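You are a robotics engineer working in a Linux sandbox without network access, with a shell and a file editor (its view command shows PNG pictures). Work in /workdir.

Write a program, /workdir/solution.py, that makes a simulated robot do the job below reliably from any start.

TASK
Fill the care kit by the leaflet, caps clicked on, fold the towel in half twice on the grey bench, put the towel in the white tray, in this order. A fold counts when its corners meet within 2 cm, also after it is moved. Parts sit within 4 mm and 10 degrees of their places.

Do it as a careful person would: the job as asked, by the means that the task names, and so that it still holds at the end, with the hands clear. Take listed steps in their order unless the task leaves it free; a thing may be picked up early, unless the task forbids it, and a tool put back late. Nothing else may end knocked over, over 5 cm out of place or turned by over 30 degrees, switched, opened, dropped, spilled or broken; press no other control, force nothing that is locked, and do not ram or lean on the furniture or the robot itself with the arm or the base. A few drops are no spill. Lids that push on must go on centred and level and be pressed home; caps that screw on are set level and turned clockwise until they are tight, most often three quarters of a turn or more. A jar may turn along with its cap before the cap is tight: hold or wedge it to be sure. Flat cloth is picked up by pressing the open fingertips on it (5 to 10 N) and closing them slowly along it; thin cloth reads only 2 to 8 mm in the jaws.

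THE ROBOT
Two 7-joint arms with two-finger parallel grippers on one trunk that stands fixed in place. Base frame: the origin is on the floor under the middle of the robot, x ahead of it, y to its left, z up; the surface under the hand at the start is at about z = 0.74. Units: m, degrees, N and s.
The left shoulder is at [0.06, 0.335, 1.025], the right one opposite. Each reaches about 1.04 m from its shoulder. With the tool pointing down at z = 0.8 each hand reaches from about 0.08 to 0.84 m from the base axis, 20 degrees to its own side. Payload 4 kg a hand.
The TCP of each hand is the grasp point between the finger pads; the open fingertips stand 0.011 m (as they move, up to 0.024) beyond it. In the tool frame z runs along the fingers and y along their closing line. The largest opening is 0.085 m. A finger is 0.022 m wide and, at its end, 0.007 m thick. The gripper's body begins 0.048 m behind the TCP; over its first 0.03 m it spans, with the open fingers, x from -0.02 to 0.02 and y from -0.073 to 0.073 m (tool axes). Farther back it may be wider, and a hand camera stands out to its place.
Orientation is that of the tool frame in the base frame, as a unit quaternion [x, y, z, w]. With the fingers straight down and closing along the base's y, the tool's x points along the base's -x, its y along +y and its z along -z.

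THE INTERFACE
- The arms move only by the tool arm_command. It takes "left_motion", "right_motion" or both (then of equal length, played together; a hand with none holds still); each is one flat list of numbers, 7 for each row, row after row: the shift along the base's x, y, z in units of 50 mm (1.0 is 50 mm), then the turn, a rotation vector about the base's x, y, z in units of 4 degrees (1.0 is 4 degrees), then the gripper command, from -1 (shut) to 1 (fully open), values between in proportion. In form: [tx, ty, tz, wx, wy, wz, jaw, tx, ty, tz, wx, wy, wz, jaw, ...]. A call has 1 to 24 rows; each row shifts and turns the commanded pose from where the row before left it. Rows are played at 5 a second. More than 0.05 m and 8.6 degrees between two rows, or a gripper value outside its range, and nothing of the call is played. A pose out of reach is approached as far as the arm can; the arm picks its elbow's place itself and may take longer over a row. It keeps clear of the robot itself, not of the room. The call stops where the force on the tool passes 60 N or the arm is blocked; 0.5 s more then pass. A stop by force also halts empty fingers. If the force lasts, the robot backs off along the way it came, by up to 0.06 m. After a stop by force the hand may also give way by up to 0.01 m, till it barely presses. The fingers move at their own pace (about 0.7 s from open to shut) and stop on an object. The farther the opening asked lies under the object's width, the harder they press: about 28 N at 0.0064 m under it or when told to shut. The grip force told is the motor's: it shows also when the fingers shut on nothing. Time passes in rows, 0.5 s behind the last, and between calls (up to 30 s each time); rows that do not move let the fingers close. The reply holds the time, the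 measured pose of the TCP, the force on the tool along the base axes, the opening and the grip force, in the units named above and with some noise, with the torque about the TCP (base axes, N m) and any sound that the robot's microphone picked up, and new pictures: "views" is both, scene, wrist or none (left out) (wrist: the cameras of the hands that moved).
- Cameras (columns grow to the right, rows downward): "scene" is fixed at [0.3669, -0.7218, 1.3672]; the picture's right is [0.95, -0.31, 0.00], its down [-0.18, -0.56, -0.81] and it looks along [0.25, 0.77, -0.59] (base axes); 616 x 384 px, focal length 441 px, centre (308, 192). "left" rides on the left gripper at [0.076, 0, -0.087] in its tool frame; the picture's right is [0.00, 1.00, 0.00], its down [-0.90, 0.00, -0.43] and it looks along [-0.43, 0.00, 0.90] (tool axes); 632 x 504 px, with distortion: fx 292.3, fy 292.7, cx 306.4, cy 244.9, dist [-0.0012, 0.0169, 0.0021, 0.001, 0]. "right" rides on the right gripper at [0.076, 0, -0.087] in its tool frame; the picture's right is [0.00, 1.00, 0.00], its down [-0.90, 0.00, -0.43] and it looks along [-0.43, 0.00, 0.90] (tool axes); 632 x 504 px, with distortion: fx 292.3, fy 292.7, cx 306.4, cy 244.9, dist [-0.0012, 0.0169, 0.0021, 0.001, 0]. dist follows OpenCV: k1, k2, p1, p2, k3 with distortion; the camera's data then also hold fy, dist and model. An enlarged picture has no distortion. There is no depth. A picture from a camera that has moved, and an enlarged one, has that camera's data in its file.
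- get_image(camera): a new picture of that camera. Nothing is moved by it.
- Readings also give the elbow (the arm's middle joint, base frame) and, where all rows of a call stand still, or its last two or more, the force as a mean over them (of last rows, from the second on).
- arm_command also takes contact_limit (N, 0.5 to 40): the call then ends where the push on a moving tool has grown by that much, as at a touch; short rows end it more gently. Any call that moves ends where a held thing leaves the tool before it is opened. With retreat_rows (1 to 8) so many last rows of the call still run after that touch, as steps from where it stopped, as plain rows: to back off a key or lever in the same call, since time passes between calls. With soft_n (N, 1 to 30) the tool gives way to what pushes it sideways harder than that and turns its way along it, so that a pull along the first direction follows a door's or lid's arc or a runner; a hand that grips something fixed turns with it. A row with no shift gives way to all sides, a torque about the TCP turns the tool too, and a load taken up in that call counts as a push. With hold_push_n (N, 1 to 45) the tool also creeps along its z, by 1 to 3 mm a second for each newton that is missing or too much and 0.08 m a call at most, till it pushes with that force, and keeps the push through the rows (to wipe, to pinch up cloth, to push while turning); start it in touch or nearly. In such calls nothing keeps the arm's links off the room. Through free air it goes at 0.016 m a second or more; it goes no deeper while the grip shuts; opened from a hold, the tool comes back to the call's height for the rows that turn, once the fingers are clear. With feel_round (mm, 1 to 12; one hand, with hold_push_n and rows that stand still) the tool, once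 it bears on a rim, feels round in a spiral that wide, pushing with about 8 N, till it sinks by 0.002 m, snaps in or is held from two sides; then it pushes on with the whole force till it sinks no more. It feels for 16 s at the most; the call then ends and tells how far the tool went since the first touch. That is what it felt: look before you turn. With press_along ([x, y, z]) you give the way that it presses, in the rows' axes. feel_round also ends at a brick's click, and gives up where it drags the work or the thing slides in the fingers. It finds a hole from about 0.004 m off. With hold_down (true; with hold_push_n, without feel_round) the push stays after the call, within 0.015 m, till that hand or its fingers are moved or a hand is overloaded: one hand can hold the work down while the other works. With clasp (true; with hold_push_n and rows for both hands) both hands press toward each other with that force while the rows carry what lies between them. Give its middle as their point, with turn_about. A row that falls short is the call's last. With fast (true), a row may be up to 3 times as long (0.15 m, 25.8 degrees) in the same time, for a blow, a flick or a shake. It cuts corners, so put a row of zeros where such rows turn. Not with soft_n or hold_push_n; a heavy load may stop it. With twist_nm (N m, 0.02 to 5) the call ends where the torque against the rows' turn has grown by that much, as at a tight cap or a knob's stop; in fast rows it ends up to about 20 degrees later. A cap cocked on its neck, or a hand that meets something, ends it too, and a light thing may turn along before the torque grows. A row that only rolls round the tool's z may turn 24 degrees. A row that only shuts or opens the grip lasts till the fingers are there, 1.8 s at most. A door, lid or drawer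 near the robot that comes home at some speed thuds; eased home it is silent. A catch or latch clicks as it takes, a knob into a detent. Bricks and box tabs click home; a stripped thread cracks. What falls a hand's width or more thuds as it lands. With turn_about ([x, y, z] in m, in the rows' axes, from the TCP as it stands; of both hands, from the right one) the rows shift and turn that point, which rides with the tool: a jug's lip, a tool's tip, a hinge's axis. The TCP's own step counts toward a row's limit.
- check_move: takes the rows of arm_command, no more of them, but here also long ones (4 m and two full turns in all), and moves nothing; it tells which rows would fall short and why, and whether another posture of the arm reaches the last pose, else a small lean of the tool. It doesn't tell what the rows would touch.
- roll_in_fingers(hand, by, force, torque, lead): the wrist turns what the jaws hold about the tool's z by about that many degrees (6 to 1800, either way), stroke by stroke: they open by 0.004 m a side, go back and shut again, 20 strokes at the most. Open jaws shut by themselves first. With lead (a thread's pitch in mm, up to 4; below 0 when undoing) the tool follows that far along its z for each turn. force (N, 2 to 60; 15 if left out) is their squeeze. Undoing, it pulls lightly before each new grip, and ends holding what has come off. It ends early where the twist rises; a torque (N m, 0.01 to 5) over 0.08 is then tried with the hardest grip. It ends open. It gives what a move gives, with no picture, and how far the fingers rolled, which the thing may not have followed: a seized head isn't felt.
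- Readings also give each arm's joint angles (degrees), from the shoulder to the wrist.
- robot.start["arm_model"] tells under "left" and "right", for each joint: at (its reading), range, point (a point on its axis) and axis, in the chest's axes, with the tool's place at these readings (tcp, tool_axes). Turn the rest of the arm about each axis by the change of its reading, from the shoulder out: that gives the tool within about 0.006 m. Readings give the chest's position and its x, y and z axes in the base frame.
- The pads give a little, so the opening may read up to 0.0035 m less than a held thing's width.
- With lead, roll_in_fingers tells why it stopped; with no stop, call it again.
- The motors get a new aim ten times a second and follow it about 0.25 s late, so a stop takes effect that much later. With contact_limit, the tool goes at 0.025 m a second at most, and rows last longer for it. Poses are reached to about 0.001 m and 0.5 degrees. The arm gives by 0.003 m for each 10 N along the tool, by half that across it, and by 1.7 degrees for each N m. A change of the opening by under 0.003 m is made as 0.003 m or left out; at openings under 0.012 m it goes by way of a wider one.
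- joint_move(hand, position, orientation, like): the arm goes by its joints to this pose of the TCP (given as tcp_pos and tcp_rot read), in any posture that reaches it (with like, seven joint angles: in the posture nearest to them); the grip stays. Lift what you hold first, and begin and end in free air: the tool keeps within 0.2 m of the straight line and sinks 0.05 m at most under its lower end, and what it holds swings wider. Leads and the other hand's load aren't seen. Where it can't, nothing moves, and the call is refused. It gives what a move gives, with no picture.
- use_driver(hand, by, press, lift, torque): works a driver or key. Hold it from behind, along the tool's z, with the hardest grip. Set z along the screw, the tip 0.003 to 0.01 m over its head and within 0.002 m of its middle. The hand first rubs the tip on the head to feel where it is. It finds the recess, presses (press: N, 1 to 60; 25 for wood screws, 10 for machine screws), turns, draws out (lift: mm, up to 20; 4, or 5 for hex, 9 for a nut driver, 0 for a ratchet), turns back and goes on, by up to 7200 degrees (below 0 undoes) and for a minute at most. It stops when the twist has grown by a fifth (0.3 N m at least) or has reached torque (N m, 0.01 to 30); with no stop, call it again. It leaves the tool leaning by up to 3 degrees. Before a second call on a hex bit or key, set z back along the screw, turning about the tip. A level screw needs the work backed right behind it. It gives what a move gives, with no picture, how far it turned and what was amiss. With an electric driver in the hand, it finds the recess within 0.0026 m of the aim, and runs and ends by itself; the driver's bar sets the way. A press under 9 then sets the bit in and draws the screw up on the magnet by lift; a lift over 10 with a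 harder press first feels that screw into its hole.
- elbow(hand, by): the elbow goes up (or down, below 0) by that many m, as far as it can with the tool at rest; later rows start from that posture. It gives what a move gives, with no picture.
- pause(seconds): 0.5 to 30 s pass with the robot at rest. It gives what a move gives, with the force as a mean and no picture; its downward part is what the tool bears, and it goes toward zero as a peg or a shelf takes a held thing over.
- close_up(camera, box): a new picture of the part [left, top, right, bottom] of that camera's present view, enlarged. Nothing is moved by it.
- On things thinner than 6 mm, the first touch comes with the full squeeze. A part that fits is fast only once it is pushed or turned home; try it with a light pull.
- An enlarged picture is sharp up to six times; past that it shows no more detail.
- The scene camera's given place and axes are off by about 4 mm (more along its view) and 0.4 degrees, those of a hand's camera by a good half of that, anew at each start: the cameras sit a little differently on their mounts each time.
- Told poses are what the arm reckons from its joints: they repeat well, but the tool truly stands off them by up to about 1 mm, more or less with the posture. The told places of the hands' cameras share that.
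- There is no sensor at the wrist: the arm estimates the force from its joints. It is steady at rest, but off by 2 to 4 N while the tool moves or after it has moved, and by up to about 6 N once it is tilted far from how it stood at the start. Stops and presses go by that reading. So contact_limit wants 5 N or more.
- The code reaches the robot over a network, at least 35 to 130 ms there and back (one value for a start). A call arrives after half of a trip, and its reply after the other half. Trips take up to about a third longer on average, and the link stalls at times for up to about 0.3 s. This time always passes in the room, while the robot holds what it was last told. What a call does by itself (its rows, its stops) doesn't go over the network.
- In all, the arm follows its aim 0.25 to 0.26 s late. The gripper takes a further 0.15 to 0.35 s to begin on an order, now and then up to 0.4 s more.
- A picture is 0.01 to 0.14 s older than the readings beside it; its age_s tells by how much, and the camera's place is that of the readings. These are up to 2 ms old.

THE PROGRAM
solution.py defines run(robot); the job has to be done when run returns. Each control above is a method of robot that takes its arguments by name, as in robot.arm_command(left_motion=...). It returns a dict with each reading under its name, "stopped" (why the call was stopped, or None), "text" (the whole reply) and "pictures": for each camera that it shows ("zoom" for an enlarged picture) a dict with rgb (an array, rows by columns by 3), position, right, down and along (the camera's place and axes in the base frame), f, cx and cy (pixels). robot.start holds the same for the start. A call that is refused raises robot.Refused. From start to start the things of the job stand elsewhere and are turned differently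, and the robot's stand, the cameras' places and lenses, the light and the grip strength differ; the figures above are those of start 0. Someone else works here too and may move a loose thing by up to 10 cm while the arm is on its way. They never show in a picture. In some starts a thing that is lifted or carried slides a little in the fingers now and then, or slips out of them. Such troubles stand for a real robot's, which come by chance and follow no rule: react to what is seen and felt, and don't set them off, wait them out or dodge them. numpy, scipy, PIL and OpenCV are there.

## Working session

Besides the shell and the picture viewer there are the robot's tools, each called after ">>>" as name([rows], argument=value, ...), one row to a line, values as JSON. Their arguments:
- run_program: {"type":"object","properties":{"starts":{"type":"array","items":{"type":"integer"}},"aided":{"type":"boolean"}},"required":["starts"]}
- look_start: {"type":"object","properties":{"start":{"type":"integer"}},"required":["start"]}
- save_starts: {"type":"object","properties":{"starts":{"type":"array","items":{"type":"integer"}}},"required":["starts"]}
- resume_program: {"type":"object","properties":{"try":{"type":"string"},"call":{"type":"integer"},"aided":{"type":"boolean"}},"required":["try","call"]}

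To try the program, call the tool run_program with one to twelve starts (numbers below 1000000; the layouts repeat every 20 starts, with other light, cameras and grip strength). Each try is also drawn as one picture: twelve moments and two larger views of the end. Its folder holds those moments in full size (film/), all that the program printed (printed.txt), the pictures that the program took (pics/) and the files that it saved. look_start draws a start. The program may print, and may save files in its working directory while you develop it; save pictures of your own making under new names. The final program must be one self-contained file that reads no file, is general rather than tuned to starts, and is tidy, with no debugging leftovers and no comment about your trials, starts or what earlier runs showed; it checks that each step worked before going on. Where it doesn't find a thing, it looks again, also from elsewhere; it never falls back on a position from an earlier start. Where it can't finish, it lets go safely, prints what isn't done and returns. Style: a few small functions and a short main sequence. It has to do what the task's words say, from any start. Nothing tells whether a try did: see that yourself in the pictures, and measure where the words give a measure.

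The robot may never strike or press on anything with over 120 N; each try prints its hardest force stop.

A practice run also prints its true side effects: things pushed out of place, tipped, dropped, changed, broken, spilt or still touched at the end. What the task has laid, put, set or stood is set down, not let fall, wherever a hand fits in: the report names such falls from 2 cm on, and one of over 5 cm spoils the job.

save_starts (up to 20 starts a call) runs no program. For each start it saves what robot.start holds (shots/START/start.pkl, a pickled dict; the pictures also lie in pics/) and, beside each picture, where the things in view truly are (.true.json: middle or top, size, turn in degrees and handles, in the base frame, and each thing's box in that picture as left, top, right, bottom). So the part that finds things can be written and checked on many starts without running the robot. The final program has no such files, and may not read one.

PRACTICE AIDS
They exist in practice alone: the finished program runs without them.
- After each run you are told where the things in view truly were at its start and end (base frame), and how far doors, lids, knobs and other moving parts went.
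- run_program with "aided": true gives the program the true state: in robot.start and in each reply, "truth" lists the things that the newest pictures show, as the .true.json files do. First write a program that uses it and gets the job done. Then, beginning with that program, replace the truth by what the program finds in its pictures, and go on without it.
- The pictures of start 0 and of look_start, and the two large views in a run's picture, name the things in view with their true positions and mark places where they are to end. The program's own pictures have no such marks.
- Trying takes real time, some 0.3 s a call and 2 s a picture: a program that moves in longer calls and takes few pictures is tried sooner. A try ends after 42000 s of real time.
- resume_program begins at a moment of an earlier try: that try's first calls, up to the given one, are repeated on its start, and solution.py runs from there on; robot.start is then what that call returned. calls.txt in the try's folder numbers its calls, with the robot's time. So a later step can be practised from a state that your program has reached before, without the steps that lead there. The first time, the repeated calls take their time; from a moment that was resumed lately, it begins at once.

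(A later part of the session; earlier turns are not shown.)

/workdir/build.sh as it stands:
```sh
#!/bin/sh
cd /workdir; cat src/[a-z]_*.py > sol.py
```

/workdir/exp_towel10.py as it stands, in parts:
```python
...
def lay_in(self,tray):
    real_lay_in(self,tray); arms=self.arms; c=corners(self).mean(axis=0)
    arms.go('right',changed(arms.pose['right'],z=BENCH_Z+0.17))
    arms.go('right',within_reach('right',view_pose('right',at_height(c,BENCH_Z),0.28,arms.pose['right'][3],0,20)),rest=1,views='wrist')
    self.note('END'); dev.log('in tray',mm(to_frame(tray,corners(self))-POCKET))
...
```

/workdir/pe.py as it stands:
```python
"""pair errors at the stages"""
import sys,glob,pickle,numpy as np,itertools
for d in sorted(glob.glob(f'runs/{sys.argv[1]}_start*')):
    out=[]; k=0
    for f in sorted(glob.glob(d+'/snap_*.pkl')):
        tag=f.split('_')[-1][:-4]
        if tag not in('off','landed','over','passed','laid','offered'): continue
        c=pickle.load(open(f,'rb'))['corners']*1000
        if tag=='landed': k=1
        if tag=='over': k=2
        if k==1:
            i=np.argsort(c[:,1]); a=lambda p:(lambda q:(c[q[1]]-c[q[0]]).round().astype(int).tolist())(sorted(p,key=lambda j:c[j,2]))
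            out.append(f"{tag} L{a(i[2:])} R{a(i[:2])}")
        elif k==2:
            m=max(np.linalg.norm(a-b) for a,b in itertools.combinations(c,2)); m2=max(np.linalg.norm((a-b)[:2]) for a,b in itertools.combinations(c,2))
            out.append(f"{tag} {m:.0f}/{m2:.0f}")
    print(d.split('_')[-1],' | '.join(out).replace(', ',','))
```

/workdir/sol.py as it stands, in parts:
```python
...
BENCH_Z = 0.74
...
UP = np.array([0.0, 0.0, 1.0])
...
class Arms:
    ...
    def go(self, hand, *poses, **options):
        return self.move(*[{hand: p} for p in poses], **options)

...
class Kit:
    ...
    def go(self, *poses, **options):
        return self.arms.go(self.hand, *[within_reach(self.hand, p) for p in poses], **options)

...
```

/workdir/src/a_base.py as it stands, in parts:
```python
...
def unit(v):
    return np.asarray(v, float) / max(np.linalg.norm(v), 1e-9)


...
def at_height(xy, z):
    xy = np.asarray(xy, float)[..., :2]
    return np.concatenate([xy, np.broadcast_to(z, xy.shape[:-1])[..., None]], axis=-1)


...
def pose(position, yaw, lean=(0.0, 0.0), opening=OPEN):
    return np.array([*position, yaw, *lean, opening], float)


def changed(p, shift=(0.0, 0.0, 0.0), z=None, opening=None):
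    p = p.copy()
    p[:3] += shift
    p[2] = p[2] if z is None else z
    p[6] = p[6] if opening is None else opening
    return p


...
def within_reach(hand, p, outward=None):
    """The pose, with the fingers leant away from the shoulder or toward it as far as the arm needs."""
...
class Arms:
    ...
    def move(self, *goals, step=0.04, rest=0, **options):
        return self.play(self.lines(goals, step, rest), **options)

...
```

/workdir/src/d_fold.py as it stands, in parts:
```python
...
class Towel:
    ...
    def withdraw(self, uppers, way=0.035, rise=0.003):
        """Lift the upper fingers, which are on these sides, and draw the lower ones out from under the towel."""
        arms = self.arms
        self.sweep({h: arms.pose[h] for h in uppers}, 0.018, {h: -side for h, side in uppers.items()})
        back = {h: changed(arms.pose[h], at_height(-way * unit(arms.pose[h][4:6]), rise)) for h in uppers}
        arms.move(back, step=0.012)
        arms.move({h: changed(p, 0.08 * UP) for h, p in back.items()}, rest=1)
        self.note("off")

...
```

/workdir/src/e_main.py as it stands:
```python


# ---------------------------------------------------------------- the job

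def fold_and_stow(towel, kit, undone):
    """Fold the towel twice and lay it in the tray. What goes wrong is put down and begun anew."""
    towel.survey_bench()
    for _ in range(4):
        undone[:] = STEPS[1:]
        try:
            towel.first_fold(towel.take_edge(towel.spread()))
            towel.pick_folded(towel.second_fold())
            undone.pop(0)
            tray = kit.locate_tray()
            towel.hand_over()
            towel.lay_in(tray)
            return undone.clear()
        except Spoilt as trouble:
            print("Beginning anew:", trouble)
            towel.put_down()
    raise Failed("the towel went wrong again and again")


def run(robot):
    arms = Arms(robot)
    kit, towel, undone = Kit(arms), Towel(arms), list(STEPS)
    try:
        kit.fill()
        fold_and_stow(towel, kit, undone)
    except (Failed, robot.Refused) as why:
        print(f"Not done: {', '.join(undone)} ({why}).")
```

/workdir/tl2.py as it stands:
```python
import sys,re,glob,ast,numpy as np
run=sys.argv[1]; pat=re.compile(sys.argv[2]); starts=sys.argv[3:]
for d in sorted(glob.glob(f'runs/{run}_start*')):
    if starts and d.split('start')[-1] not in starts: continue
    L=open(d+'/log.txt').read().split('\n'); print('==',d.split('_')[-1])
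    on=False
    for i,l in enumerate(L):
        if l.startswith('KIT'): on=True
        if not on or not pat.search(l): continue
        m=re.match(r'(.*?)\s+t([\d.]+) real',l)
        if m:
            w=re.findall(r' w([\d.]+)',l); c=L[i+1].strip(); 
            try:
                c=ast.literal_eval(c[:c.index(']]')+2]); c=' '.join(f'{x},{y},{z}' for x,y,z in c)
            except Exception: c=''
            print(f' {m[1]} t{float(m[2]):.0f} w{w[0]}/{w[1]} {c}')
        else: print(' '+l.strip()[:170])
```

```bash
cd /workdir; python3 - <<'E'
s=open('src/d_fold.py').read()
a='''        back = {h: changed(arms.pose[h], at_height(-way * unit(arms.pose[h][4:6]), rise)) for h in uppers}
        arms.move(back, step=0.012)
        arms.move({h: changed(p, 0.08 * UP) for h, p in back.items()}, rest=1)
'''
b='''        back = {h: within_reach(h, changed(arms.pose[h], at_height(-way * unit(arms.pose[h][4:6]), rise))) for h in uppers}
        arms.move(back, step=0.012)
        arms.move({h: within_reach(h, changed(p, 0.08 * UP)) for h, p in back.items()}, rest=1)
'''
assert a in s; open('src/d_fold.py','w').write(s.replace(a,b))
s=open('exp_towel10.py').read()
s=s.replace("arms.go('right',changed(arms.pose['right'],z=BENCH_Z+0.17))","arms.go('right',within_reach('right',changed(arms.pose['right'],z=BENCH_Z+0.17)))")
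open('exp_towel10.py','w').write(s)
E
./build.sh; python3 smoke_towel.py exp_towel10 1 3 5 6 7 11 12 15 19 | cut -c1-130; grep -h ways /tmp/fake_start{0,1,3,5,6,7,8,10,11,12,15,18,19}/log.txt | sed 's/np.float64//g'; cp exp_towel10.py solution.py; python3 -c "import ast;ast.parse(open('solution.py').read())"
```

```text
1 98 213 {} GAPS {'look area 0.0473': 0.035, 'pressed': 0.034, 'shut': 0.031, 'lifted': 0.032, 'drawn': 0.032, 'rightgrip': 0.037,
3 98 215 {} GAPS {'rightgrip': 0.037, 'offered': 0.007, 'both': 0.01} LOW {'look area 0.0473l': -0.003, 'look area 0.0473r': -0.00
5 98 214 {} GAPS {'look area 0.0473': 0.035, 'pressed': 0.034, 'shut': 0.031, 'lifted': 0.032, 'drawn': 0.032, 'rightgrip': 0.037,
6 97 212 {} GAPS {'look area 0.0471': 0.035, 'pressed': 0.034, 'shut': 0.031, 'lifted': 0.032, 'rightgrip': 0.037, 'offered': 0.00
7 98 217 {} GAPS {'rightgrip': 0.037, 'offered': 0.007, 'both': 0.01} LOW {'look area 0.0471l': -0.003, 'look area 0.0471r': -0.00
11 98 215 {} GAPS {'rightgrip': 0.037, 'offered': 0.007, 'both': 0.01} LOW {'look area 0.0471l': -0.003, 'look area 0.0471r': -0.0
12 97 211 {} GAPS {'look area 0.0473': 0.035, 'pressed': 0.034, 'shut': 0.031, 'lifted': 0.032, 'drawn': 0.032, 'rightgrip': 0.037
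15 98 216 {} GAPS {'rightgrip': 0.037, 'offered': 0.007, 'both': 0.01} LOW {'look area 0.0473l': -0.003, 'look area 0.0473r': -0.0
19 98 214 {} GAPS {'look area 0.0473': 0.035, 'pressed': 0.034, 'shut': 0.031, 'lifted': 0.032, 'drawn': 0.032, 'rightgrip': 0.037
ways [(0.33), (0.26), (0.38)]
ways [(0.34), (0.3), (0.29)]
ways [(0.33), (0.3), (0.3)]
ways [(0.24), (0.33), (0.26)]
ways [(0.28), (0.29), (0.3)]
ways [(0.44), (0.35), (0.47)]
ways [(0.17), (0.14), (0.28)]
ways [(0.22), (0.22), (0.27)]
ways [(0.32), (0.43), (0.19)]
ways [(0.49), (0.17), (0.42)]
ways [(0.33), (0.3), (0.27)]
ways [(0.27), (0.27), (0.31)]
ways [(0.27), (0.23), (0.38)]
```

>>> run_program(starts=[100,108,110,103,107,115,101,105,111,112,106,119], aided=true)

```text
start 100: the program ran to its end; ended at 453 s after 210 calls; force stops 0; side effects: none; picture: runs/048_start100/film.png
truly, at the start (base frame, m): white tray middle [0.571, -0.221, 0.751], turned 165.0 degrees; lens mist bottle middle [0.512, -0.21, 0.781], turned 165.0 degrees; black dust blower middle [0.622, -0.237, 0.79], turned 165.0 degrees; anti-fog dropper middle [0.643, -0.181, 0.774], turned 165.0 degrees; seal grease pot middle [0.585, -0.165, 0.761], turned 165.0 degrees; purple lens brush middle [0.527, -0.15, 0.773], turned 165.0 degrees; yellow swab tube middle [0.563, -0.223, 0.775], turned 165.0 degrees; blue mist cap middle [0.663, -0.128, 0.756], turned 165.0 degrees; green dropper cap middle [0.534, -0.094, 0.754], turned 165.0 degrees; orange grease lid middle [0.618, -0.116, 0.749], turned 165.0 degrees; purple brush cap middle [0.573, -0.104, 0.757], turned 165.0 degrees; towel middle [0.605, 0.153, 0.766], its own corners [[0.695, 0.094, 0.742], [0.683, 0.203, 0.741], [0.529, 0.181,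 0.741], [0.552, 0.093, 0.741]], 29% lying open; grey bench top [0.748, -0.236, 0.74], turned 90.0 degrees; white tray top [0.585, -0.168, 0.744], turned 165.0 degrees
truly, at the end (base frame, m): white tray middle [0.571, -0.221, 0.751], turned 165.0 degrees; lens mist bottle middle [0.6, -0.357, 0.783], turned 165.0 degrees; black dust blower middle [0.539, -0.341, 0.792], turned 165.0 degrees; anti-fog dropper middle [0.476, -0.326, 0.776], turned 165.0 degrees; seal grease pot middle [0.616, -0.306, 0.763], turned 165.0 degrees; purple lens brush middle [0.554, -0.288, 0.775], turned -175.0 degrees; yellow swab tube middle [0.49, -0.274, 0.777], turned 165.0 degrees; blue mist cap middle [0.6, -0.357, 0.812], turned 166.0 degrees; green dropper cap middle [0.476, -0.326, 0.8], turned 169.0 degrees; orange grease lid middle [0.616, -0.306, 0.78], turned 165.0 degrees; purple brush cap middle [0.554, -0.288, 0.795], turned 165.0 degrees; towel middle [0.53, 0.233, 0.743], its own corners [[0.651, 0.081, 0.747], [0.387, 0.091, 0.741], [0.395, 0.331, 0.75], [0.63, 0.346, 0.768]], 78% lying open; grey bench top [0.748, -0.236, 0.74], turned 90.0 degrees; white tray top [0.585, -0.168, 0.744], turned 165.0 degrees

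start 108: the program ran to its end; ended at 601 s after 281 calls; force stops 0; side effects: none; picture: runs/048_start108/film.png
truly, at the start (base frame, m): white tray middle [0.346, -0.428, 0.751], turned -10.0 degrees; lens mist bottle middle [0.406, -0.434, 0.781], turned -10.0 degrees; black dust blower middle [0.293, -0.417, 0.79], turned -10.0 degrees; anti-fog dropper middle [0.277, -0.475, 0.774], turned -10.0 degrees; seal grease pot middle [0.336, -0.485, 0.761], turned -10.0 degrees; purple lens brush middle [0.395, -0.495, 0.773], turned -10.0 degrees; yellow swab tube middle [0.353, -0.425, 0.775], turned -10.0 degrees; blue mist cap middle [0.261, -0.529, 0.756], turned -10.0 degrees; green dropper cap middle [0.393, -0.552, 0.754], turned -10.0 degrees; orange grease lid middle [0.307, -0.537, 0.749], turned -10.0 degrees; purple brush cap middle [0.354, -0.545, 0.757], turned -10.0 degrees; towel middle [0.402, 0.022, 0.769], its own corners [[0.505, -0.006, 0.744], [0.477, 0.084, 0.741], [0.321, 0.02, 0.742], [0.375, -0.054, 0.741]], 29% lying open; grey bench top [0.598, -0.336, 0.74], turned 90.0 degrees; white tray top [0.336, -0.482, 0.744], turned -10.0 degrees
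truly, at the end (base frame, m): white tray middle [0.346, -0.428, 0.751], turned -10.0 degrees; lens mist bottle middle [0.303, -0.296, 0.783], turned -9.0 degrees; black dust blower middle [0.368, -0.306, 0.792], turned -10.0 degrees; anti-fog dropper middle [0.429, -0.317, 0.776], turned -11.0 degrees; seal grease pot middle [0.294, -0.347, 0.763], turned -11.0 degrees; purple lens brush middle [0.358, -0.36, 0.775], turned -9.0 degrees; yellow swab tube middle [0.421, -0.369, 0.777], turned -10.0 degrees; blue mist cap middle [0.303, -0.296, 0.812], turned -10.0 degrees; green dropper cap middle [0.429, -0.317, 0.8], turned -17.0 degrees; orange grease lid middle [0.294, -0.347, 0.78], turned -18.0 degrees; purple brush cap middle [0.358, -0.36, 0.795], turned -10.0 degrees; towel middle [0.339, -0.476, 0.757], its own corners [[0.387, -0.567, 0.745], [0.392, -0.539, 0.745], [0.38, -0.563, 0.748], [0.377, -0.558, 0.749]], 24% lying open; grey bench top [0.598, -0.336, 0.74], turned 90.0 degrees; white tray top [0.336, -0.482, 0.744], turned -10.0 degrees; teal t-shirt middle [0.607, -0.856, 0.772], its own corners (two of the hem, then the upper outer ends) [[0.593, -0.771, 0.742], [0.611, -0.848, 0.741], [0.509, -0.904, 0.741], [0.681, -0.799, 0.741]], the middle of its top edge [0.579, -0.946, 0.742], 21% lying open

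start 110: the program ran to its end; ended at 537 s after 253 calls; force stops 0; side effects: none; picture: runs/048_start110/film.png
truly, at the start (base frame, m): white tray middle [0.36, -0.478, 0.751], turned 17.0 degrees; lens mist bottle middle [0.416, -0.457, 0.781], turned 17.0 degrees; black dust blower middle [0.308, -0.492, 0.79], turned 17.0 degrees; anti-fog dropper middle [0.32, -0.551, 0.774], turned 17.0 degrees; seal grease pot middle [0.377, -0.533, 0.761], turned 17.0 degrees; purple lens brush middle [0.434, -0.516, 0.773], turned 17.0 degrees; yellow swab tube middle [0.366, -0.472, 0.775], turned 17.0 degrees; blue mist cap middle [0.33, -0.606, 0.756], turned 17.0 degrees; green dropper cap middle [0.458, -0.567, 0.754], turned 17.0 degrees; orange grease lid middle [0.375, -0.593, 0.749], turned 17.0 degrees; purple brush cap middle [0.42, -0.579, 0.757], turned 17.0 degrees; towel middle [0.396, -0.045, 0.769], its own corners [[0.502, -0.066, 0.744], [0.443, 0.029, 0.741], [0.315, -0.055, 0.741], [0.375, -0.122, 0.741]], 28% lying open; grey bench top [0.598, -0.386, 0.74], turned 90.0 degrees; white tray top [0.376, -0.531, 0.744], turned 17.0 degrees; care kit leaflet middle [0.721, -0.254, 0.873], turned -98.0 degrees; teal t-shirt middle [0.607, -0.906, 0.772], its own corners (two of the hem, then the upper outer ends) [[0.593, -0.821, 0.742], [0.611, -0.898, 0.741], [0.509, -0.954, 0.741], [0.681, -0.849, 0.741]], the middle of its top edge [0.579, -0.996, 0.742], 21% lying open
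truly, at the end (base frame, m): white tray middle [0.36, -0.478, 0.751], turned 17.0 degrees; lens mist bottle middle [0.263, -0.379, 0.783], turned 20.0 degrees; black dust blower middle [0.325, -0.36, 0.792], turned 17.0 degrees; anti-fog dropper middle [0.385, -0.34, 0.776], turned 16.0 degrees; seal grease pot middle [0.278, -0.43, 0.763], turned 17.0 degrees; purple lens brush middle [0.339, -0.412, 0.775], turned 31.0 degrees; yellow swab tube middle [0.401, -0.393, 0.777], turned 17.0 degrees; blue mist cap middle [0.263, -0.379, 0.812], turned 17.0 degrees; green dropper cap middle [0.385, -0.34, 0.8], turned 16.0 degrees; orange grease lid middle [0.278, -0.43, 0.78], turned 15.0 degrees; purple brush cap middle [0.339, -0.412, 0.795], turned 21.0 degrees; towel middle [0.366, -0.521, 0.755], its own corners [[0.453, -0.518, 0.745], [0.437, -0.586, 0.76], [0.449, -0.562, 0.748], [0.453, -0.533, 0.745]], 24% lying open; grey bench top [0.598, -0.386, 0.74], turned 90.0 degrees; white tray top [0.376, -0.531, 0.744], turned 17.0 degrees; teal t-shirt middle [0.607, -0.906, 0.772], its own corners (two of the hem, then the upper outer ends) [[0.593, -0.821, 0.742], [0.611, -0.898, 0.741], [0.509, -0.954, 0.741], [0.681, -0.849, 0.741]], the middle of its top edge [0.579, -0.996, 0.742], 21% lying open; care kit leaflet middle [0.721, -0.254, 0.873], turned -98.0 degrees

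start 103: the program ran to its end; ended at 486 s after 228 calls; force stops 0; side effects: none; picture: runs/048_start103/film.png
truly, at the start (base frame, m): white tray middle [0.532, -0.418, 0.751], turned -14.0 degrees; lens mist bottle middle [0.591, -0.428, 0.781], turned -14.0 degrees; black dust blower middle [0.48, -0.403, 0.79], turned -14.0 degrees; anti-fog dropper middle [0.46, -0.46, 0.774], turned -14.0 degrees; seal grease pot middle [0.518, -0.474, 0.761], turned -14.0 degrees; purple lens brush middle [0.577, -0.488, 0.773], turned -14.0 degrees; yellow swab tube middle [0.54, -0.416, 0.775], turned -14.0 degrees; blue mist cap middle [0.441, -0.513, 0.756], turned -14.0 degrees; green dropper cap middle [0.571, -0.545, 0.754], turned -14.0 degrees; orange grease lid middle [0.487, -0.524, 0.749], turned -14.0 degrees; purple brush cap middle [0.532, -0.535, 0.757], turned -14.0 degrees; towel middle [0.608, 0.063, 0.767], its own corners [[0.701, 0.018, 0.741], [0.673, 0.116, 0.741], [0.528, 0.081, 0.741], [0.565, -0.004, 0.741]], 29% lying open; grey bench top [0.748, -0.336, 0.74], turned 90.0 degrees; white tray top [0.519, -0.471, 0.744], turned -14.0 degrees
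truly, at the end (base frame, m): white tray middle [0.532, -0.418, 0.751], turned -14.0 degrees; lens mist bottle middle [0.501, -0.281, 0.783], turned -14.0 degrees; black dust blower middle [0.562, -0.297, 0.792], turned -13.0 degrees; anti-fog dropper middle [0.624, -0.312, 0.776], turned -14.0 degrees; seal grease pot middle [0.486, -0.334, 0.763], turned -15.0 degrees; purple lens brush middle [0.548, -0.351, 0.775], turned -14.0 degrees; yellow swab tube middle [0.611, -0.365, 0.777], turned -14.0 degrees; blue mist cap middle [0.501, -0.281, 0.812], turned -14.0 degrees; green dropper cap middle [0.624, -0.312, 0.8], turned -13.0 degrees; orange grease lid middle [0.486, -0.334, 0.78], turned -15.0 degrees; purple brush cap middle [0.548, -0.351, 0.795], turned -13.0 degrees; towel middle [0.491, 0.293, 0.737], its own corners [[0.418, 0.295, 0.743], [0.431, 0.336, 0.689], [0.407, 0.334, 0.715], [0.417, 0.325, 0.721]], 23% lying open; white tray top [0.519, -0.471, 0.744], turned -14.0 degrees; care kit leaflet middle [0.872, -0.231, 0.873], turned -77.0 degrees

start 107: the program ran to its end; ended at 449 s after 221 calls; force stops 0; side effects: none; picture: runs/048_start107/film.png
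truly, at the start (base frame, m): white tray middle [0.628, -0.425, 0.751], turned 75.0 degrees; lens mist bottle middle [0.639, -0.366, 0.781], turned 75.0 degrees; black dust blower middle [0.613, -0.477, 0.79], turned 75.0 degrees; anti-fog dropper middle [0.669, -0.497, 0.774], turned 75.0 degrees; seal grease pot middle [0.684, -0.439, 0.761], turned 75.0 degrees; purple lens brush middle [0.699, -0.381, 0.773], turned 75.0 degrees; yellow swab tube middle [0.626, -0.417, 0.775], turned 75.0 degrees; blue mist cap middle [0.722, -0.517, 0.756], turned 75.0 degrees; green dropper cap middle [0.756, -0.388, 0.754], turned 75.0 degrees; orange grease lid middle [0.734, -0.472, 0.749], turned 75.0 degrees; purple brush cap middle [0.746, -0.426, 0.757], turned 75.0 degrees; towel middle [0.546, 0.017, 0.77], its own corners [[0.637, -0.041, 0.745], [0.622, 0.064, 0.741], [0.468, 0.04, 0.742], [0.494, -0.046, 0.741]], 28% lying open; grey bench top [0.798, -0.386, 0.74], turned 90.0 degrees; white tray top [0.681, -0.439, 0.744], turned 75.0 degrees
truly, at the end (base frame, m): white tray middle [0.628, -0.425, 0.751], turned 75.0 degrees; lens mist bottle middle [0.493, -0.457, 0.783], turned 73.0 degrees; black dust blower middle [0.509, -0.394, 0.792], turned 76.0 degrees; anti-fog dropper middle [0.523, -0.332, 0.776], turned 75.0 degrees; seal grease pot middle [0.544, -0.468, 0.763], turned 75.0 degrees; purple lens brush middle [0.563, -0.408, 0.775], turned 75.0 degrees; yellow swab tube middle [0.576, -0.345, 0.777], turned 75.0 degrees; blue mist cap middle [0.493, -0.457, 0.812], turned 76.0 degrees; green dropper cap middle [0.523, -0.332, 0.8], turned 75.0 degrees; orange grease lid middle [0.544, -0.468, 0.78], turned 75.0 degrees; purple brush cap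 middle [0.563, -0.408, 0.795], turned 74.0 degrees; towel middle [0.515, 0.128, 0.747], its own corners [[0.575, 0.264, 0.698], [0.432, 0.243, 0.749], [0.469, -0.026, 0.75], [0.603, 0.022, 0.741]], 50% lying open; grey bench top [0.798, -0.386, 0.74], turned 90.0 degrees; white tray top [0.682, -0.439, 0.744], turned 75.0 degrees

start 115: the program ran to its end; ended at 566 s after 267 calls; force stops 0; side effects: dry towel on the floor; picture: runs/048_start115/film.png
truly, at the start (base frame, m): white tray middle [0.511, -0.341, 0.751], turned -175.0 degrees; lens mist bottle middle [0.452, -0.35, 0.781], turned -175.0 degrees; black dust blower middle [0.565, -0.339, 0.79], turned -175.0 degrees; anti-fog dropper middle [0.566, -0.278, 0.774], turned -175.0 degrees; seal grease pot middle [0.506, -0.283, 0.761], turned -175.0 degrees; purple lens brush middle [0.446, -0.288, 0.773], turned -175.0 degrees; yellow swab tube middle [0.504, -0.346, 0.775], turned -175.0 degrees; blue mist cap middle [0.567, -0.222, 0.756], turned -175.0 degrees; green dropper cap middle [0.434, -0.233, 0.754], turned -175.0 degrees; orange grease lid middle [0.521, -0.226, 0.749], turned -175.0 degrees; purple brush cap middle [0.474, -0.23, 0.757], turned -175.0 degrees; towel middle [0.483, 0.056, 0.769], its own corners [[0.567, -0.013, 0.741], [0.558, 0.096, 0.741], [0.41, 0.082, 0.742], [0.431, 0.008, 0.741]], 29% lying open; grey bench top [0.648, -0.336, 0.74], turned 90.0 degrees; white tray top [0.506, -0.286, 0.744], turned -175.0 degrees
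truly, at the end (base frame, m): white tray middle [0.511, -0.341, 0.751], turned -175.0 degrees; lens mist bottle middle [0.585, -0.459, 0.783], turned -175.0 degrees; black dust blower middle [0.522, -0.465, 0.792], turned -175.0 degrees; anti-fog dropper middle [0.457, -0.47, 0.776], turned -176.0 degrees; seal grease pot middle [0.581, -0.407, 0.763], turned -172.0 degrees; purple lens brush middle [0.516, -0.409, 0.775], turned -175.0 degrees; yellow swab tube middle [0.452, -0.416, 0.777], turned -175.0 degrees; blue mist cap middle [0.585, -0.459, 0.812], turned -175.0 degrees; green dropper cap middle [0.457, -0.47, 0.8], turned -175.0 degrees; orange grease lid middle [0.581, -0.407, 0.78], turned -175.0 degrees; purple brush cap middle [0.516, -0.409, 0.795], turned -175.0 degrees; grey bench top [0.648, -0.336, 0.74], turned 90.0 degrees; white tray top [0.507, -0.286, 0.744], turned -175.0 degrees; care kit leaflet middle [0.773, -0.239, 0.873], turned -85.0 degrees

start 101: the program ran to its end; ended at 166 s after 47 calls; force stops 0; side effects: none; picture: runs/048_start101/film.png
truly, at the start (base frame, m): white tray middle [0.536, -0.372, 0.751], turned 1.0 degrees; lens mist bottle middle [0.596, -0.367, 0.781], turned 1.0 degrees; black dust blower middle [0.482, -0.37, 0.79], turned 1.0 degrees; anti-fog dropper middle [0.477, -0.43, 0.774], turned 1.0 degrees; seal grease pot middle [0.537, -0.43, 0.761], turned 1.0 degrees; purple lens brush middle [0.597, -0.429, 0.773], turned 1.0 degrees; yellow swab tube middle [0.543, -0.368, 0.775], turned 1.0 degrees; blue mist cap middle [0.471, -0.486, 0.756], turned 1.0 degrees; green dropper cap middle [0.605, -0.485, 0.754], turned 1.0 degrees; orange grease lid middle [0.518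, -0.486, 0.749], turned 1.0 degrees; purple brush cap middle [0.565, -0.486, 0.757], turned 1.0 degrees; towel middle [0.494, 0.056, 0.768], its own corners [[0.596, 0.022, 0.742], [0.56, 0.118, 0.741], [0.413, 0.06, 0.742], [0.461, -0.016, 0.741]], 29% lying open; grey bench top [0.648, -0.286, 0.74], turned 90.0 degrees; white tray top [0.537, -0.427, 0.744], turned 1.0 degrees; care kit leaflet middle [0.772, -0.202, 0.873], turned -91.0 degrees
truly, at the end (base frame, m): white tray middle [0.536, -0.372, 0.751], turned 1.0 degrees; lens mist bottle middle [0.613, -0.365, 0.759], turned 156.0 degrees; black dust blower middle [0.482, -0.37, 0.79], turned 1.0 degrees; anti-fog dropper middle [0.477, -0.43, 0.774], turned 1.0 degrees; seal grease pot middle [0.537, -0.43, 0.761], turned 1.0 degrees; purple lens brush middle [0.597, -0.429, 0.773], turned 1.0 degrees; yellow swab tube middle [0.543, -0.368, 0.775], turned 1.0 degrees; blue mist cap middle [0.471, -0.486, 0.756], turned 1.0 degrees; green dropper cap middle [0.605, -0.485, 0.754], turned 1.0 degrees; orange grease lid middle [0.518, -0.486, 0.749], turned 1.0 degrees; purple brush cap middle [0.565, -0.485, 0.757], turned 1.0 degrees; towel middle [0.494, 0.056, 0.768], its own corners [[0.596, 0.022, 0.742], [0.56, 0.118, 0.741], [0.413, 0.06, 0.742], [0.461, -0.016, 0.741]], 29% lying open; grey bench top [0.648, -0.286, 0.74], turned 90.0 degrees; white tray top [0.537, -0.427, 0.744], turned 1.0 degrees; care kit leaflet middle [0.772, -0.202, 0.873], turned -91.0 degrees

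start 105: the program ran to its end; ended at 719 s after 286 calls; force stops 1, the hardest at 67 N; side effects: none; picture: runs/048_start105/film.png
truly, at the start (base frame, m): white tray middle [0.418, -0.404, 0.751], turned 83.0 degrees; lens mist bottle middle [0.421, -0.344, 0.781], turned 83.0 degrees; black dust blower middle [0.41, -0.458, 0.79], turned 83.0 degrees; anti-fog dropper middle [0.469, -0.471, 0.774], turned 83.0 degrees; seal grease pot middle [0.476, -0.411, 0.761], turned 83.0 degrees; purple lens brush middle [0.483, -0.352, 0.773], turned 83.0 degrees; yellow swab tube middle [0.415, -0.397, 0.775], turned 83.0 degrees; blue mist cap middle [0.524, -0.483, 0.756], turned 83.0 degrees; green dropper cap middle [0.54, -0.35, 0.754], turned 83.0 degrees; orange grease lid middle [0.529, -0.437, 0.749], turned 83.0 degrees; purple brush cap middle [0.535, -0.39, 0.757], turned 83.0 degrees; towel middle [0.478, 0.033, 0.767], its own corners [[0.577, -0.004, 0.742], [0.542, 0.095, 0.741], [0.397, 0.036, 0.742], [0.442, -0.038, 0.741]], 28% lying open; grey bench top [0.598, -0.336, 0.74], turned 90.0 degrees; white tray top [0.473, -0.411, 0.744], turned 83.0 degrees; care kit leaflet middle [0.724, -0.221, 0.873], turned -96.0 degrees; teal t-shirt middle [0.608, -0.856, 0.772], its own corners (two of the hem, then the upper outer ends) [[0.593, -0.77, 0.742], [0.612, -0.847, 0.741], [0.509, -0.904, 0.741], [0.682, -0.799, 0.741]], the middle of its top edge [0.58, -0.946, 0.742], 21% lying open
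truly, at the end (base frame, m): white tray middle [0.409, -0.394, 0.751], turned 77.0 degrees; lens mist bottle middle [0.272, -0.427, 0.783], turned 108.0 degrees; black dust blower middle [0.288, -0.364, 0.792], turned 79.0 degrees; anti-fog dropper middle [0.303, -0.304, 0.776], turned 78.0 degrees; seal grease pot middle [0.326, -0.44, 0.763], turned 95.0 degrees; purple lens brush middle [0.343, -0.377, 0.775], turned 76.0 degrees; yellow swab tube middle [0.356, -0.315, 0.777], turned 76.0 degrees; blue mist cap middle [0.272, -0.427, 0.812], turned 78.0 degrees; green dropper cap middle [0.303, -0.304, 0.8], turned 76.0 degrees; orange grease lid middle [0.326, -0.44, 0.78], turned 83.0 degrees; purple brush cap middle [0.343, -0.377, 0.795], turned 77.0 degrees; towel middle [0.474, 0.152, 0.748], its own corners [[0.47, -0.038, 0.741], [0.506, 0.177, 0.767], [0.449, 0.342, 0.738], [0.373, 0.055, 0.743]], 47% lying open; grey bench top [0.598, -0.336, 0.74], turned 90.0 degrees; white tray top [0.462, -0.406, 0.744], turned 77.0 degrees; care kit leaflet middle [0.724, -0.221, 0.873], turned -96.0 degrees

start 111: the program ran to its end; ended at 455 s after 214 calls; force stops 0; side effects: none; picture: runs/048_start111/film.png
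truly, at the start (base frame, m): white tray middle [0.417, -0.382, 0.751], turned 165.0 degrees; lens mist bottle middle [0.358, -0.371, 0.781], turned 165.0 degrees; black dust blower middle [0.469, -0.398, 0.79], turned 165.0 degrees; anti-fog dropper middle [0.49, -0.342, 0.774], turned 165.0 degrees; seal grease pot middle [0.432, -0.326, 0.761], turned 165.0 degrees; purple lens brush middle [0.374, -0.311, 0.773], turned 165.0 degrees; yellow swab tube middle [0.409, -0.384, 0.775], turned 165.0 degrees; blue mist cap middle [0.51, -0.289, 0.756], turned 165.0 degrees; green dropper cap middle [0.381, -0.255, 0.754], turned 165.0 degrees; orange grease lid middle [0.465, -0.277, 0.749], turned 165.0 degrees; purple brush cap middle [0.42, -0.265, 0.757], turned 165.0 degrees; towel middle [0.366, 0.024, 0.766], its own corners [[0.445, -0.044, 0.741], [0.458, 0.054, 0.741], [0.29, 0.058, 0.741], [0.308, -0.03, 0.741]], 28% lying open; grey bench top [0.598, -0.386, 0.74], turned 90.0 degrees; white tray top [0.431, -0.329, 0.744], turned 165.0 degrees; care kit leaflet middle [0.726, -0.322, 0.873], turned -86.0 degrees
truly, at the end (base frame, m): white tray middle [0.418, -0.382, 0.751], turned 165.0 degrees; lens mist bottle middle [0.448, -0.518, 0.783], turned 166.0 degrees; black dust blower middle [0.386, -0.502, 0.792], turned 164.0 degrees; anti-fog dropper middle [0.323, -0.486, 0.776], turned 165.0 degrees; seal grease pot middle [0.462, -0.467, 0.763], turned 166.0 degrees; purple lens brush middle [0.401, -0.448, 0.775], turned 165.0 degrees; yellow swab tube middle [0.338, -0.433, 0.777], turned 165.0 degrees; blue mist cap middle [0.448, -0.518, 0.812], turned 165.0 degrees; green dropper cap middle [0.323, -0.486, 0.8], turned 165.0 degrees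; orange grease lid middle [0.462, -0.467, 0.78], turned 163.0 degrees; purple brush cap middle [0.401, -0.448, 0.795], turned 165.0 degrees; towel middle [0.434, 0.054, 0.744], its own corners [[0.58, -0.082, 0.746], [0.293, -0.094, 0.741], [0.317, 0.09, 0.742], [0.568, 0.178, 0.756]], 82% lying open; grey bench top [0.598, -0.386, 0.74], turned 90.0 degrees; white tray top [0.432, -0.329, 0.744], turned 165.0 degrees; care kit leaflet middle [0.726, -0.322, 0.873], turned -86.0 degrees

start 112: the program ran to its end; ended at 448 s after 220 calls; force stops 0; side effects: none; picture: runs/048_start112/film.png
truly, at the start (base frame, m): white tray middle [0.419, -0.351, 0.751], turned -99.0 degrees; lens mist bottle middle [0.414, -0.411, 0.781], turned -99.0 degrees; black dust blower middle [0.43, -0.298, 0.79], turned -99.0 degrees; anti-fog dropper middle [0.371, -0.282, 0.774], turned -99.0 degrees; seal grease pot middle [0.362, -0.342, 0.761], turned -99.0 degrees; purple lens brush middle [0.352, -0.401, 0.773], turned -99.0 degrees; yellow swab tube middle [0.422, -0.358, 0.775], turned -99.0 degrees; blue mist cap middle [0.317, -0.268, 0.756], turned -99.0 degrees; green dropper cap middle [0.296, -0.4, 0.754], turned -99.0 degrees; orange grease lid middle [0.31, -0.314, 0.749], turned -99.0 degrees; purple brush cap middle [0.302, -0.361, 0.757], turned -99.0 degrees; towel middle [0.463, 0.112, 0.769], its own corners [[0.533, 0.032, 0.743], [0.544, 0.137, 0.741], [0.391, 0.149, 0.742], [0.4, 0.061, 0.741]], 28% lying open; grey bench top [0.598, -0.336, 0.74], turned 90.0 degrees; white tray top [0.365, -0.342, 0.744], turned -99.0 degrees; care kit leaflet middle [0.721, -0.206, 0.873], turned -85.0 degrees
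truly, at the end (base frame, m): white tray middle [0.419, -0.351, 0.751], turned -99.0 degrees; lens mist bottle middle [0.552, -0.307, 0.783], turned -99.0 degrees; black dust blower middle [0.542, -0.369, 0.792], turned -99.0 degrees; anti-fog dropper middle [0.531, -0.433, 0.776], turned -96.0 degrees; seal grease pot middle [0.5, -0.298, 0.763], turned -99.0 degrees; purple lens brush middle [0.486, -0.362, 0.775], turned -99.0 degrees; yellow swab tube middle [0.479, -0.426, 0.777], turned -99.0 degrees; blue mist cap middle [0.552, -0.307, 0.812], turned -99.0 degrees; green dropper cap middle [0.531, -0.433, 0.8], turned -99.0 degrees; orange grease lid middle [0.5, -0.298, 0.78], turned -98.0 degrees; purple brush cap middle [0.486, -0.362, 0.795], turned -99.0 degrees; towel middle [0.43, 0.127, 0.742], its own corners [[0.561, 0.284, 0.741], [0.286, 0.274, 0.751], [0.291, -0.024, 0.742], [0.573, -0.01, 0.741]], 96% lying open; grey bench top [0.598, -0.336, 0.74], turned 90.0 degrees; white tray top [0.365, -0.342, 0.744], turned -99.0 degrees; care kit leaflet middle [0.721, -0.206, 0.873], turned -85.0 degrees

start 106: the program ran to its end; ended at 420 s after 200 calls; force stops 0; side effects: none; picture: runs/048_start106/film.png
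truly, at the start (base frame, m): white tray middle [0.565, -0.218, 0.751], turned -14.0 degrees; lens mist bottle middle [0.624, -0.229, 0.781], turned -14.0 degrees; black dust blower middle [0.513, -0.203, 0.79], turned -14.0 degrees; anti-fog dropper middle [0.493, -0.259, 0.774], turned -14.0 degrees; seal grease pot middle [0.551, -0.274, 0.761], turned -14.0 degrees; purple lens brush middle [0.609, -0.289, 0.773], turned -14.0 degrees; yellow swab tube middle [0.573, -0.216, 0.775], turned -14.0 degrees; blue mist cap middle [0.473, -0.312, 0.756], turned -14.0 degrees; green dropper cap middle [0.603, -0.345, 0.754], turned -14.0 degrees; orange grease lid middle [0.519, -0.324, 0.749], turned -14.0 degrees; purple brush cap middle [0.564, -0.335, 0.757], turned -14.0 degrees; towel middle [0.511, 0.222, 0.769], its own corners [[0.609, 0.171, 0.744], [0.582, 0.27, 0.741], [0.433, 0.236, 0.742], [0.469, 0.169, 0.741]], 29% lying open; grey bench top [0.748, -0.186, 0.74], turned 90.0 degrees; white tray top [0.552, -0.271, 0.744], turned -14.0 degrees; care kit leaflet middle [0.868, -0.064, 0.873], turned -91.0 degrees
truly, at the end (base frame, m): white tray middle [0.565, -0.218, 0.751], turned -14.0 degrees; lens mist bottle middle [0.534, -0.081, 0.783], turned -14.0 degrees; black dust blower middle [0.597, -0.098, 0.792], turned -14.0 degrees; anti-fog dropper middle [0.657, -0.114, 0.776], turned -14.0 degrees; seal grease pot middle [0.521, -0.135, 0.763], turned -13.0 degrees; purple lens brush middle [0.583, -0.151, 0.775], turned -14.0 degrees; yellow swab tube middle [0.644, -0.165, 0.777], turned -14.0 degrees; blue mist cap middle [0.534, -0.081, 0.812], turned -14.0 degrees; green dropper cap middle [0.657, -0.114, 0.8], turned -14.0 degrees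; orange grease lid middle [0.521, -0.135, 0.78], turned -14.0 degrees; purple brush cap middle [0.583, -0.151, 0.795], turned -14.0 degrees; towel middle [0.486, 0.235, 0.747], its own corners [[0.346, 0.358, 0.742], [0.612, 0.324, 0.741], [0.576, 0.128, 0.745], [0.389, 0.189, 0.741]], 64% lying open; grey bench top [0.748, -0.186, 0.74], turned 90.0 degrees; white tray top [0.552, -0.271, 0.744], turned -14.0 degrees

start 119: the program ran to its end; ended at 388 s after 186 calls; force stops 0; side effects: dry towel on the floor; picture: runs/048_start119/film.png
truly, at the start (base frame, m): white tray middle [0.488, -0.366, 0.751], turned -21.0 degrees; lens mist bottle middle [0.546, -0.383, 0.781], turned -21.0 degrees; black dust blower middle [0.438, -0.345, 0.79], turned -21.0 degrees; anti-fog dropper middle [0.411, -0.399, 0.774], turned -21.0 degrees; seal grease pot middle [0.467, -0.42, 0.761], turned -21.0 degrees; purple lens brush middle [0.524, -0.441, 0.773], turned -21.0 degrees; yellow swab tube middle [0.496, -0.365, 0.775], turned -21.0 degrees; blue mist cap middle [0.386, -0.449, 0.756], turned -21.0 degrees; green dropper cap middle [0.511, -0.497, 0.754], turned -21.0 degrees; orange grease lid middle [0.43, -0.466, 0.749], turned -21.0 degrees; purple brush cap middle [0.474, -0.482, 0.757], turned -21.0 degrees; towel middle [0.466, 0.15, 0.767], its own corners [[0.542, 0.08, 0.746], [0.562, 0.176, 0.741], [0.392, 0.19, 0.741], [0.406, 0.098, 0.741]], 29% lying open; grey bench top [0.648, -0.286, 0.74], turned 90.0 degrees; white tray top [0.469, -0.417, 0.744], turned -21.0 degrees; care kit leaflet middle [0.77, -0.181, 0.873], turned -95.0 degrees
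truly, at the end (base frame, m): white tray middle [0.488, -0.366, 0.751], turned -21.0 degrees; lens mist bottle middle [0.474, -0.228, 0.783], turned -21.0 degrees; black dust blower middle [0.533, -0.251, 0.792], turned -21.0 degrees; anti-fog dropper middle [0.593, -0.273, 0.776], turned -21.0 degrees; seal grease pot middle [0.453, -0.277, 0.763], turned -23.0 degrees; purple lens brush middle [0.514, -0.302, 0.775], turned -21.0 degrees; yellow swab tube middle [0.573, -0.323, 0.777], turned -21.0 degrees; blue mist cap middle [0.474, -0.228, 0.812], turned -21.0 degrees; green dropper cap middle [0.593, -0.273, 0.8], turned -20.0 degrees; orange grease lid middle [0.453, -0.277, 0.78], turned -21.0 degrees; purple brush cap middle [0.514, -0.302, 0.795], turned -22.0 degrees; grey bench top [0.648, -0.286, 0.74], turned 90.0 degrees; white tray top [0.469, -0.417, 0.744], turned -21.0 degrees; care kit leaflet middle [0.77, -0.181, 0.873], turned -95.0 degrees
```

```bash
cd /workdir; python3 pe.py 048; python3 tl2.py 048 '^look|SPOILT|anew|Not done|!!|off \[|edge|end \[|gripped|^span|near err' 100 108 110 103 107 115 | cut -c1-175
```

```text
start100 
start101 
start103 landed L[9,-7,19] R[11,13,11] | off L[11,2,6] R[10,1,2] | over 42/20 | off 26/25
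start105 
start106 
start107 
start108 landed L[4,-12,6] R[11,9,26] | off L[-4,11,2] R[2,0,2] | over 35/18 | off 10/9 | offered 29/17 | passed 41/33 | laid 40/36 | off 28/28
start110 landed L[13,-5,21] R[-1,8,17] | off L[5,-4,4] R[-3,1,3] | over 29/10 | off 23/7 | offered 48/41 | passed 48/43 | laid 54/54 | off 71/70
start111 
start112 
start115 landed L[6,-13,19] R[18,6,1] | off L[0,-13,9] R[16,0,2] | over 44/21 | off 23/12
start119 
== start100
 look area 0.0235 t254 w85.1/85.1 695,94,2 683,203,1 529,181,1 552,93,1
 span 0.171
 look area 0.0661 t295 w85.1/84.0 649,113,6 654,237,1 383,325,1 427,38,1
 right off [[-27, 6, -23]]
 end [376.0, 278.0] 9 [32.0, 129.0]
 edge 0.015 overhang -0.022
 end [423.0, 390.0] -4 [32.0, 142.0]
 edge 0.037 overhang 0.005
 end [451.0, 405.0] -10 [32.0, 158.0]
 edge 0.001 overhang -0.014
 Beginning anew: the left corner does not come out
 look area 0.0549 t372 w85.1/85.1 645,260,1 446,292,11 351,266,3 413,93,1
 right off [[-26, 0, -10]]
 end [327.0, 274.0] 22 [34.0, 84.0]
 Beginning anew: the near edge is too short
 look area 0.0333 t411 w84.7/85.1 506,68,1 441,238,22 353,241,12 371,125,10
 span 0.223
 !! the arm fell short {'left': [0.641, 0.336, 0.769, 90.0, 0.0, 0.0, 0.06], 'right': [0.64, 0.112, 0.77, 90.0, 3.168, 2.442, 0.06]}
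 look area 0.0669 t453 w85.1/85.1 651,81,7 387,91,1 395,331,10 630,346,28
 Not done: fold the towel twice, put the towel in the tray (dev time limit).
== start103
 look area 0.0229 t256 w85.3/85.3 701,18,1 673,116,1 528,81,1 565,-4,1
 span 0.162
 look area 0.0709 t296 w85.3/83.3 676,30,1 634,159,1 397,229,2 420,-63,1
 right off [[-25, 5, -20]]
 end [384.0, 188.0] 5 [32.0, 137.0]
 edge -0.031 overhang 0.017
 gripped t353 w2.0/2.0 685,70,1 626,287,1 377,326,5 414,60,20
 left off [[-29, 0, -14]]
 span 0.254
 near err [([-3, -6], 'z', 1, 'gap', 4), ([5, -3], 'z', 1, 'gap', -3)] 282
 near err [([-2, -4], 'z', 1, 'gap', 4), ([4, -2], 'z', 1, 'gap', -4)] 284
 gripped t409 w2.7/85.3 425,44,1 429,335,-2 434,338,11 435,46,3
 left off [[-22, -10, -21], [-17, 2, -28]]
 gripped t450 w11.9/85.3 416,333,6 419,329,11 407,325,9 418,326,5
 gripped t477 w13.3/85.3 418,299,1 430,319,-1 409,335,14 421,333,3
 Beginning anew: the left hand did not get all layers
 look area 0.0160 t486 w84.7/85.3 418,295,3 431,336,-51 407,334,-25 417,325,-19
 Not done: fold the towel twice, put the towel in the tray (dev time limit).
== start107
 look area 0.0216 t250 w85.3/85.3 637,-41,5 622,64,1 468,40,2 494,-46,1
 span 0.167
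 look area 0.0676 t287 w83.1/85.3 693,-59,1 687,141,1 446,204,1 463,-87,1
 right off [[-29, 0, -24]]
 end [432.0, 166.0] 4 [32.0, 137.0]
 edge 0.121 overhang -0.006
 end [474.0, 145.0] -6 [32.0, 46.0]
 Beginning anew: the near edge is too short
 look area 0.0514 t338 w85.3/85.3 653,-6,1 629,257,20 525,164,36 460,-61,1
 span 0.103
 look area 0.0745 t373 w85.3/82.8 638,105,15 436,189,25 449,-100,1 718,-48,1
 right off [[-25, 1, -28]]
 end [417.0, 153.0] 5 [32.0, 137.0]
 edge -0.006 overhang 0.005
 end [458.0, 262.0] 0 [32.0, 166.0]
 edge 0.046 overhang 0.02
 end [508.0, 269.0] -11 [32.0, 172.0]
 edge -0.027 overhang -0.016
 Beginning anew: the left corner does not come out
 look area 0.0383 t450 w84.9/85.3 575,264,-42 432,243,9 469,-26,10 603,22,1
 Not done: fold the towel twice, put the towel in the tray (dev time limit).
== start108
 look area 0.0219 t264 w85.1/85.1 505,-6,4 477,84,1 321,20,2 375,-54,1
 !! stopped in row 21 (right hand): the held thing left the tool; the commanded pose is now the measured one {'left': [0.277, 0.217, 1.065, 90.0, -0.0, -3.201, 0.0], 'righ
 span 0.196
 SPOILT the towel is not in the fingers
 look area 0.0248 t298 w83.2/83.2 414,125,12 544,82,1 421,176,1 435,66,1
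 span 0.147
 look area 0.0330 t337 w85.1/84.8 512,132,1 345,74,1 471,184,27 494,-1,16
 span 0.206
 look area 0.0705 t375 w85.1/84.8 272,-1,1 552,22,20 576,221,15 306,289,1
 right off [[-23, 2, -22]]
 end [279.0, 249.0] -5 [32.0, 132.0]
 edge -0.022 overhang -0.006
 end [283.0, 287.0] 7 [32.0, 145.0]
 edge -0.021 overhang 0.015
 gripped t447 w1.6/2.0 315,44,36 574,88,20 560,316,-69 287,318,3
 left off [[-30, 0, -6]]
 span 0.257
 near err [([-8, -5], 'z', 8, 'gap', -1), ([1, 1], 'z', 1, 'gap', 0)] 293
 near err [([-6, -4], 'z', 8, 'gap', 0), ([2, -1], 'z', 1, 'gap', 0)] 296
 gripped t517 w2.9/85.1 317,34,3 314,33,1 312,334,8 317,324,7
 left off [[-29, 0, -23], [-24, 2, -13]]
 gripped t558 w5.2/85.1 321,343,10 324,315,3 318,339,13 326,335,11
 left off [[-22, -1, -32], [-19, 1, -3], [-25, 3, -29], [-17, 3, -25]]
== start110
 look area 0.0216 t280 w85.3/85.3 502,-66,4 443,29,1 315,-55,1 375,-122,1
 span 0.174
 look area 0.0710 t319 w85.3/85.3 547,-18,1 536,150,1 291,195,3 328,-96,5
 right off [[-25, -3, -22]]
 end [282.0, 151.0] 8 [32.0, 135.0]
 edge 0.018 overhang -0.005
 end [330.0, 254.0] -5 [32.0, 156.0]
 edge 0.003 overhang 0.015
 gripped t390 w2.0/1.7 554,94,1 506,293,-70 311,275,5 313,-2,38
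 left off [[-30, 0, -13]]
 span 0.256
 near err [([0, -1], 'z', 1, 'gap', 5), ([-6, 9], 'z', 14, 'gap', -4)] 274
 near err [([0, 0], 'z', 1, 'gap', 3), ([-8, 8], 'z', 13, 'gap', -5)] 277
 gripped t453 w2.4/84.7 322,-9,6 324,286,5 328,279,19 319,-7,8
 left off [[-28, -3, -23], [-24, 12, -21]]
 gripped t494 w5.1/84.7 321,269,-5 332,289,14 335,292,13 325,274,-9
 left off [[-30, -8, -4], [-19, 4, -29], [-16, 2, -31], [-26, -13, -7]]
== start115
 look area 0.0221 t287 w85.2/85.2 567,-13,1 558,96,1 410,82,2 431,8,1
 span 0.18
 look area 0.0724 t326 w85.2/85.2 591,10,1 614,159,1 360,266,1 359,-25,1
 right off [[-26, 11, -19]]
 end [350.0, 236.0] -2 [32.0, 146.0]
 edge 8.69 overhang -9.309
 end [332.0, 264.0] -6 [32.0, 116.0]
 edge -0.021 overhang 0.009
 end [237.0, 248.0] 21 [34.0, 126.0]
 edge -0.006 overhang 0.012
 gripped t414 w1.5/2.0 579,63,1 567,335,-30 297,323,6 328,47,17
 left off [[-35, 1, -12]]
 span 0.248
 near err [([5, 0], 'z', 1, 'gap', 5), ([-1, 4], 'z', 6, 'gap', -3)] 282
 near err [([4, -1], 'z', 1, 'gap', 3), ([0, 3], 'z', 6, 'gap', -3)] 284
 gripped t484 w2.7/85.2 397,45,2 400,338,0 392,325,7 412,46,4
 left off [[-25, -9, -24], [-33, 2, -14]]
 gripped t525 w0.0/85.2 533,546,-736 476,337,-710 437,342,-739 490,395,-720
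 gripped t552 w0.0/85.2 533,546,-736 476,337,-710 437,342,-739 490,395,-720
 Beginning anew: the left hand did not get all layers
 Not done: fold the towel twice, put the towel in the tray (the towel was not found on the bench).
```

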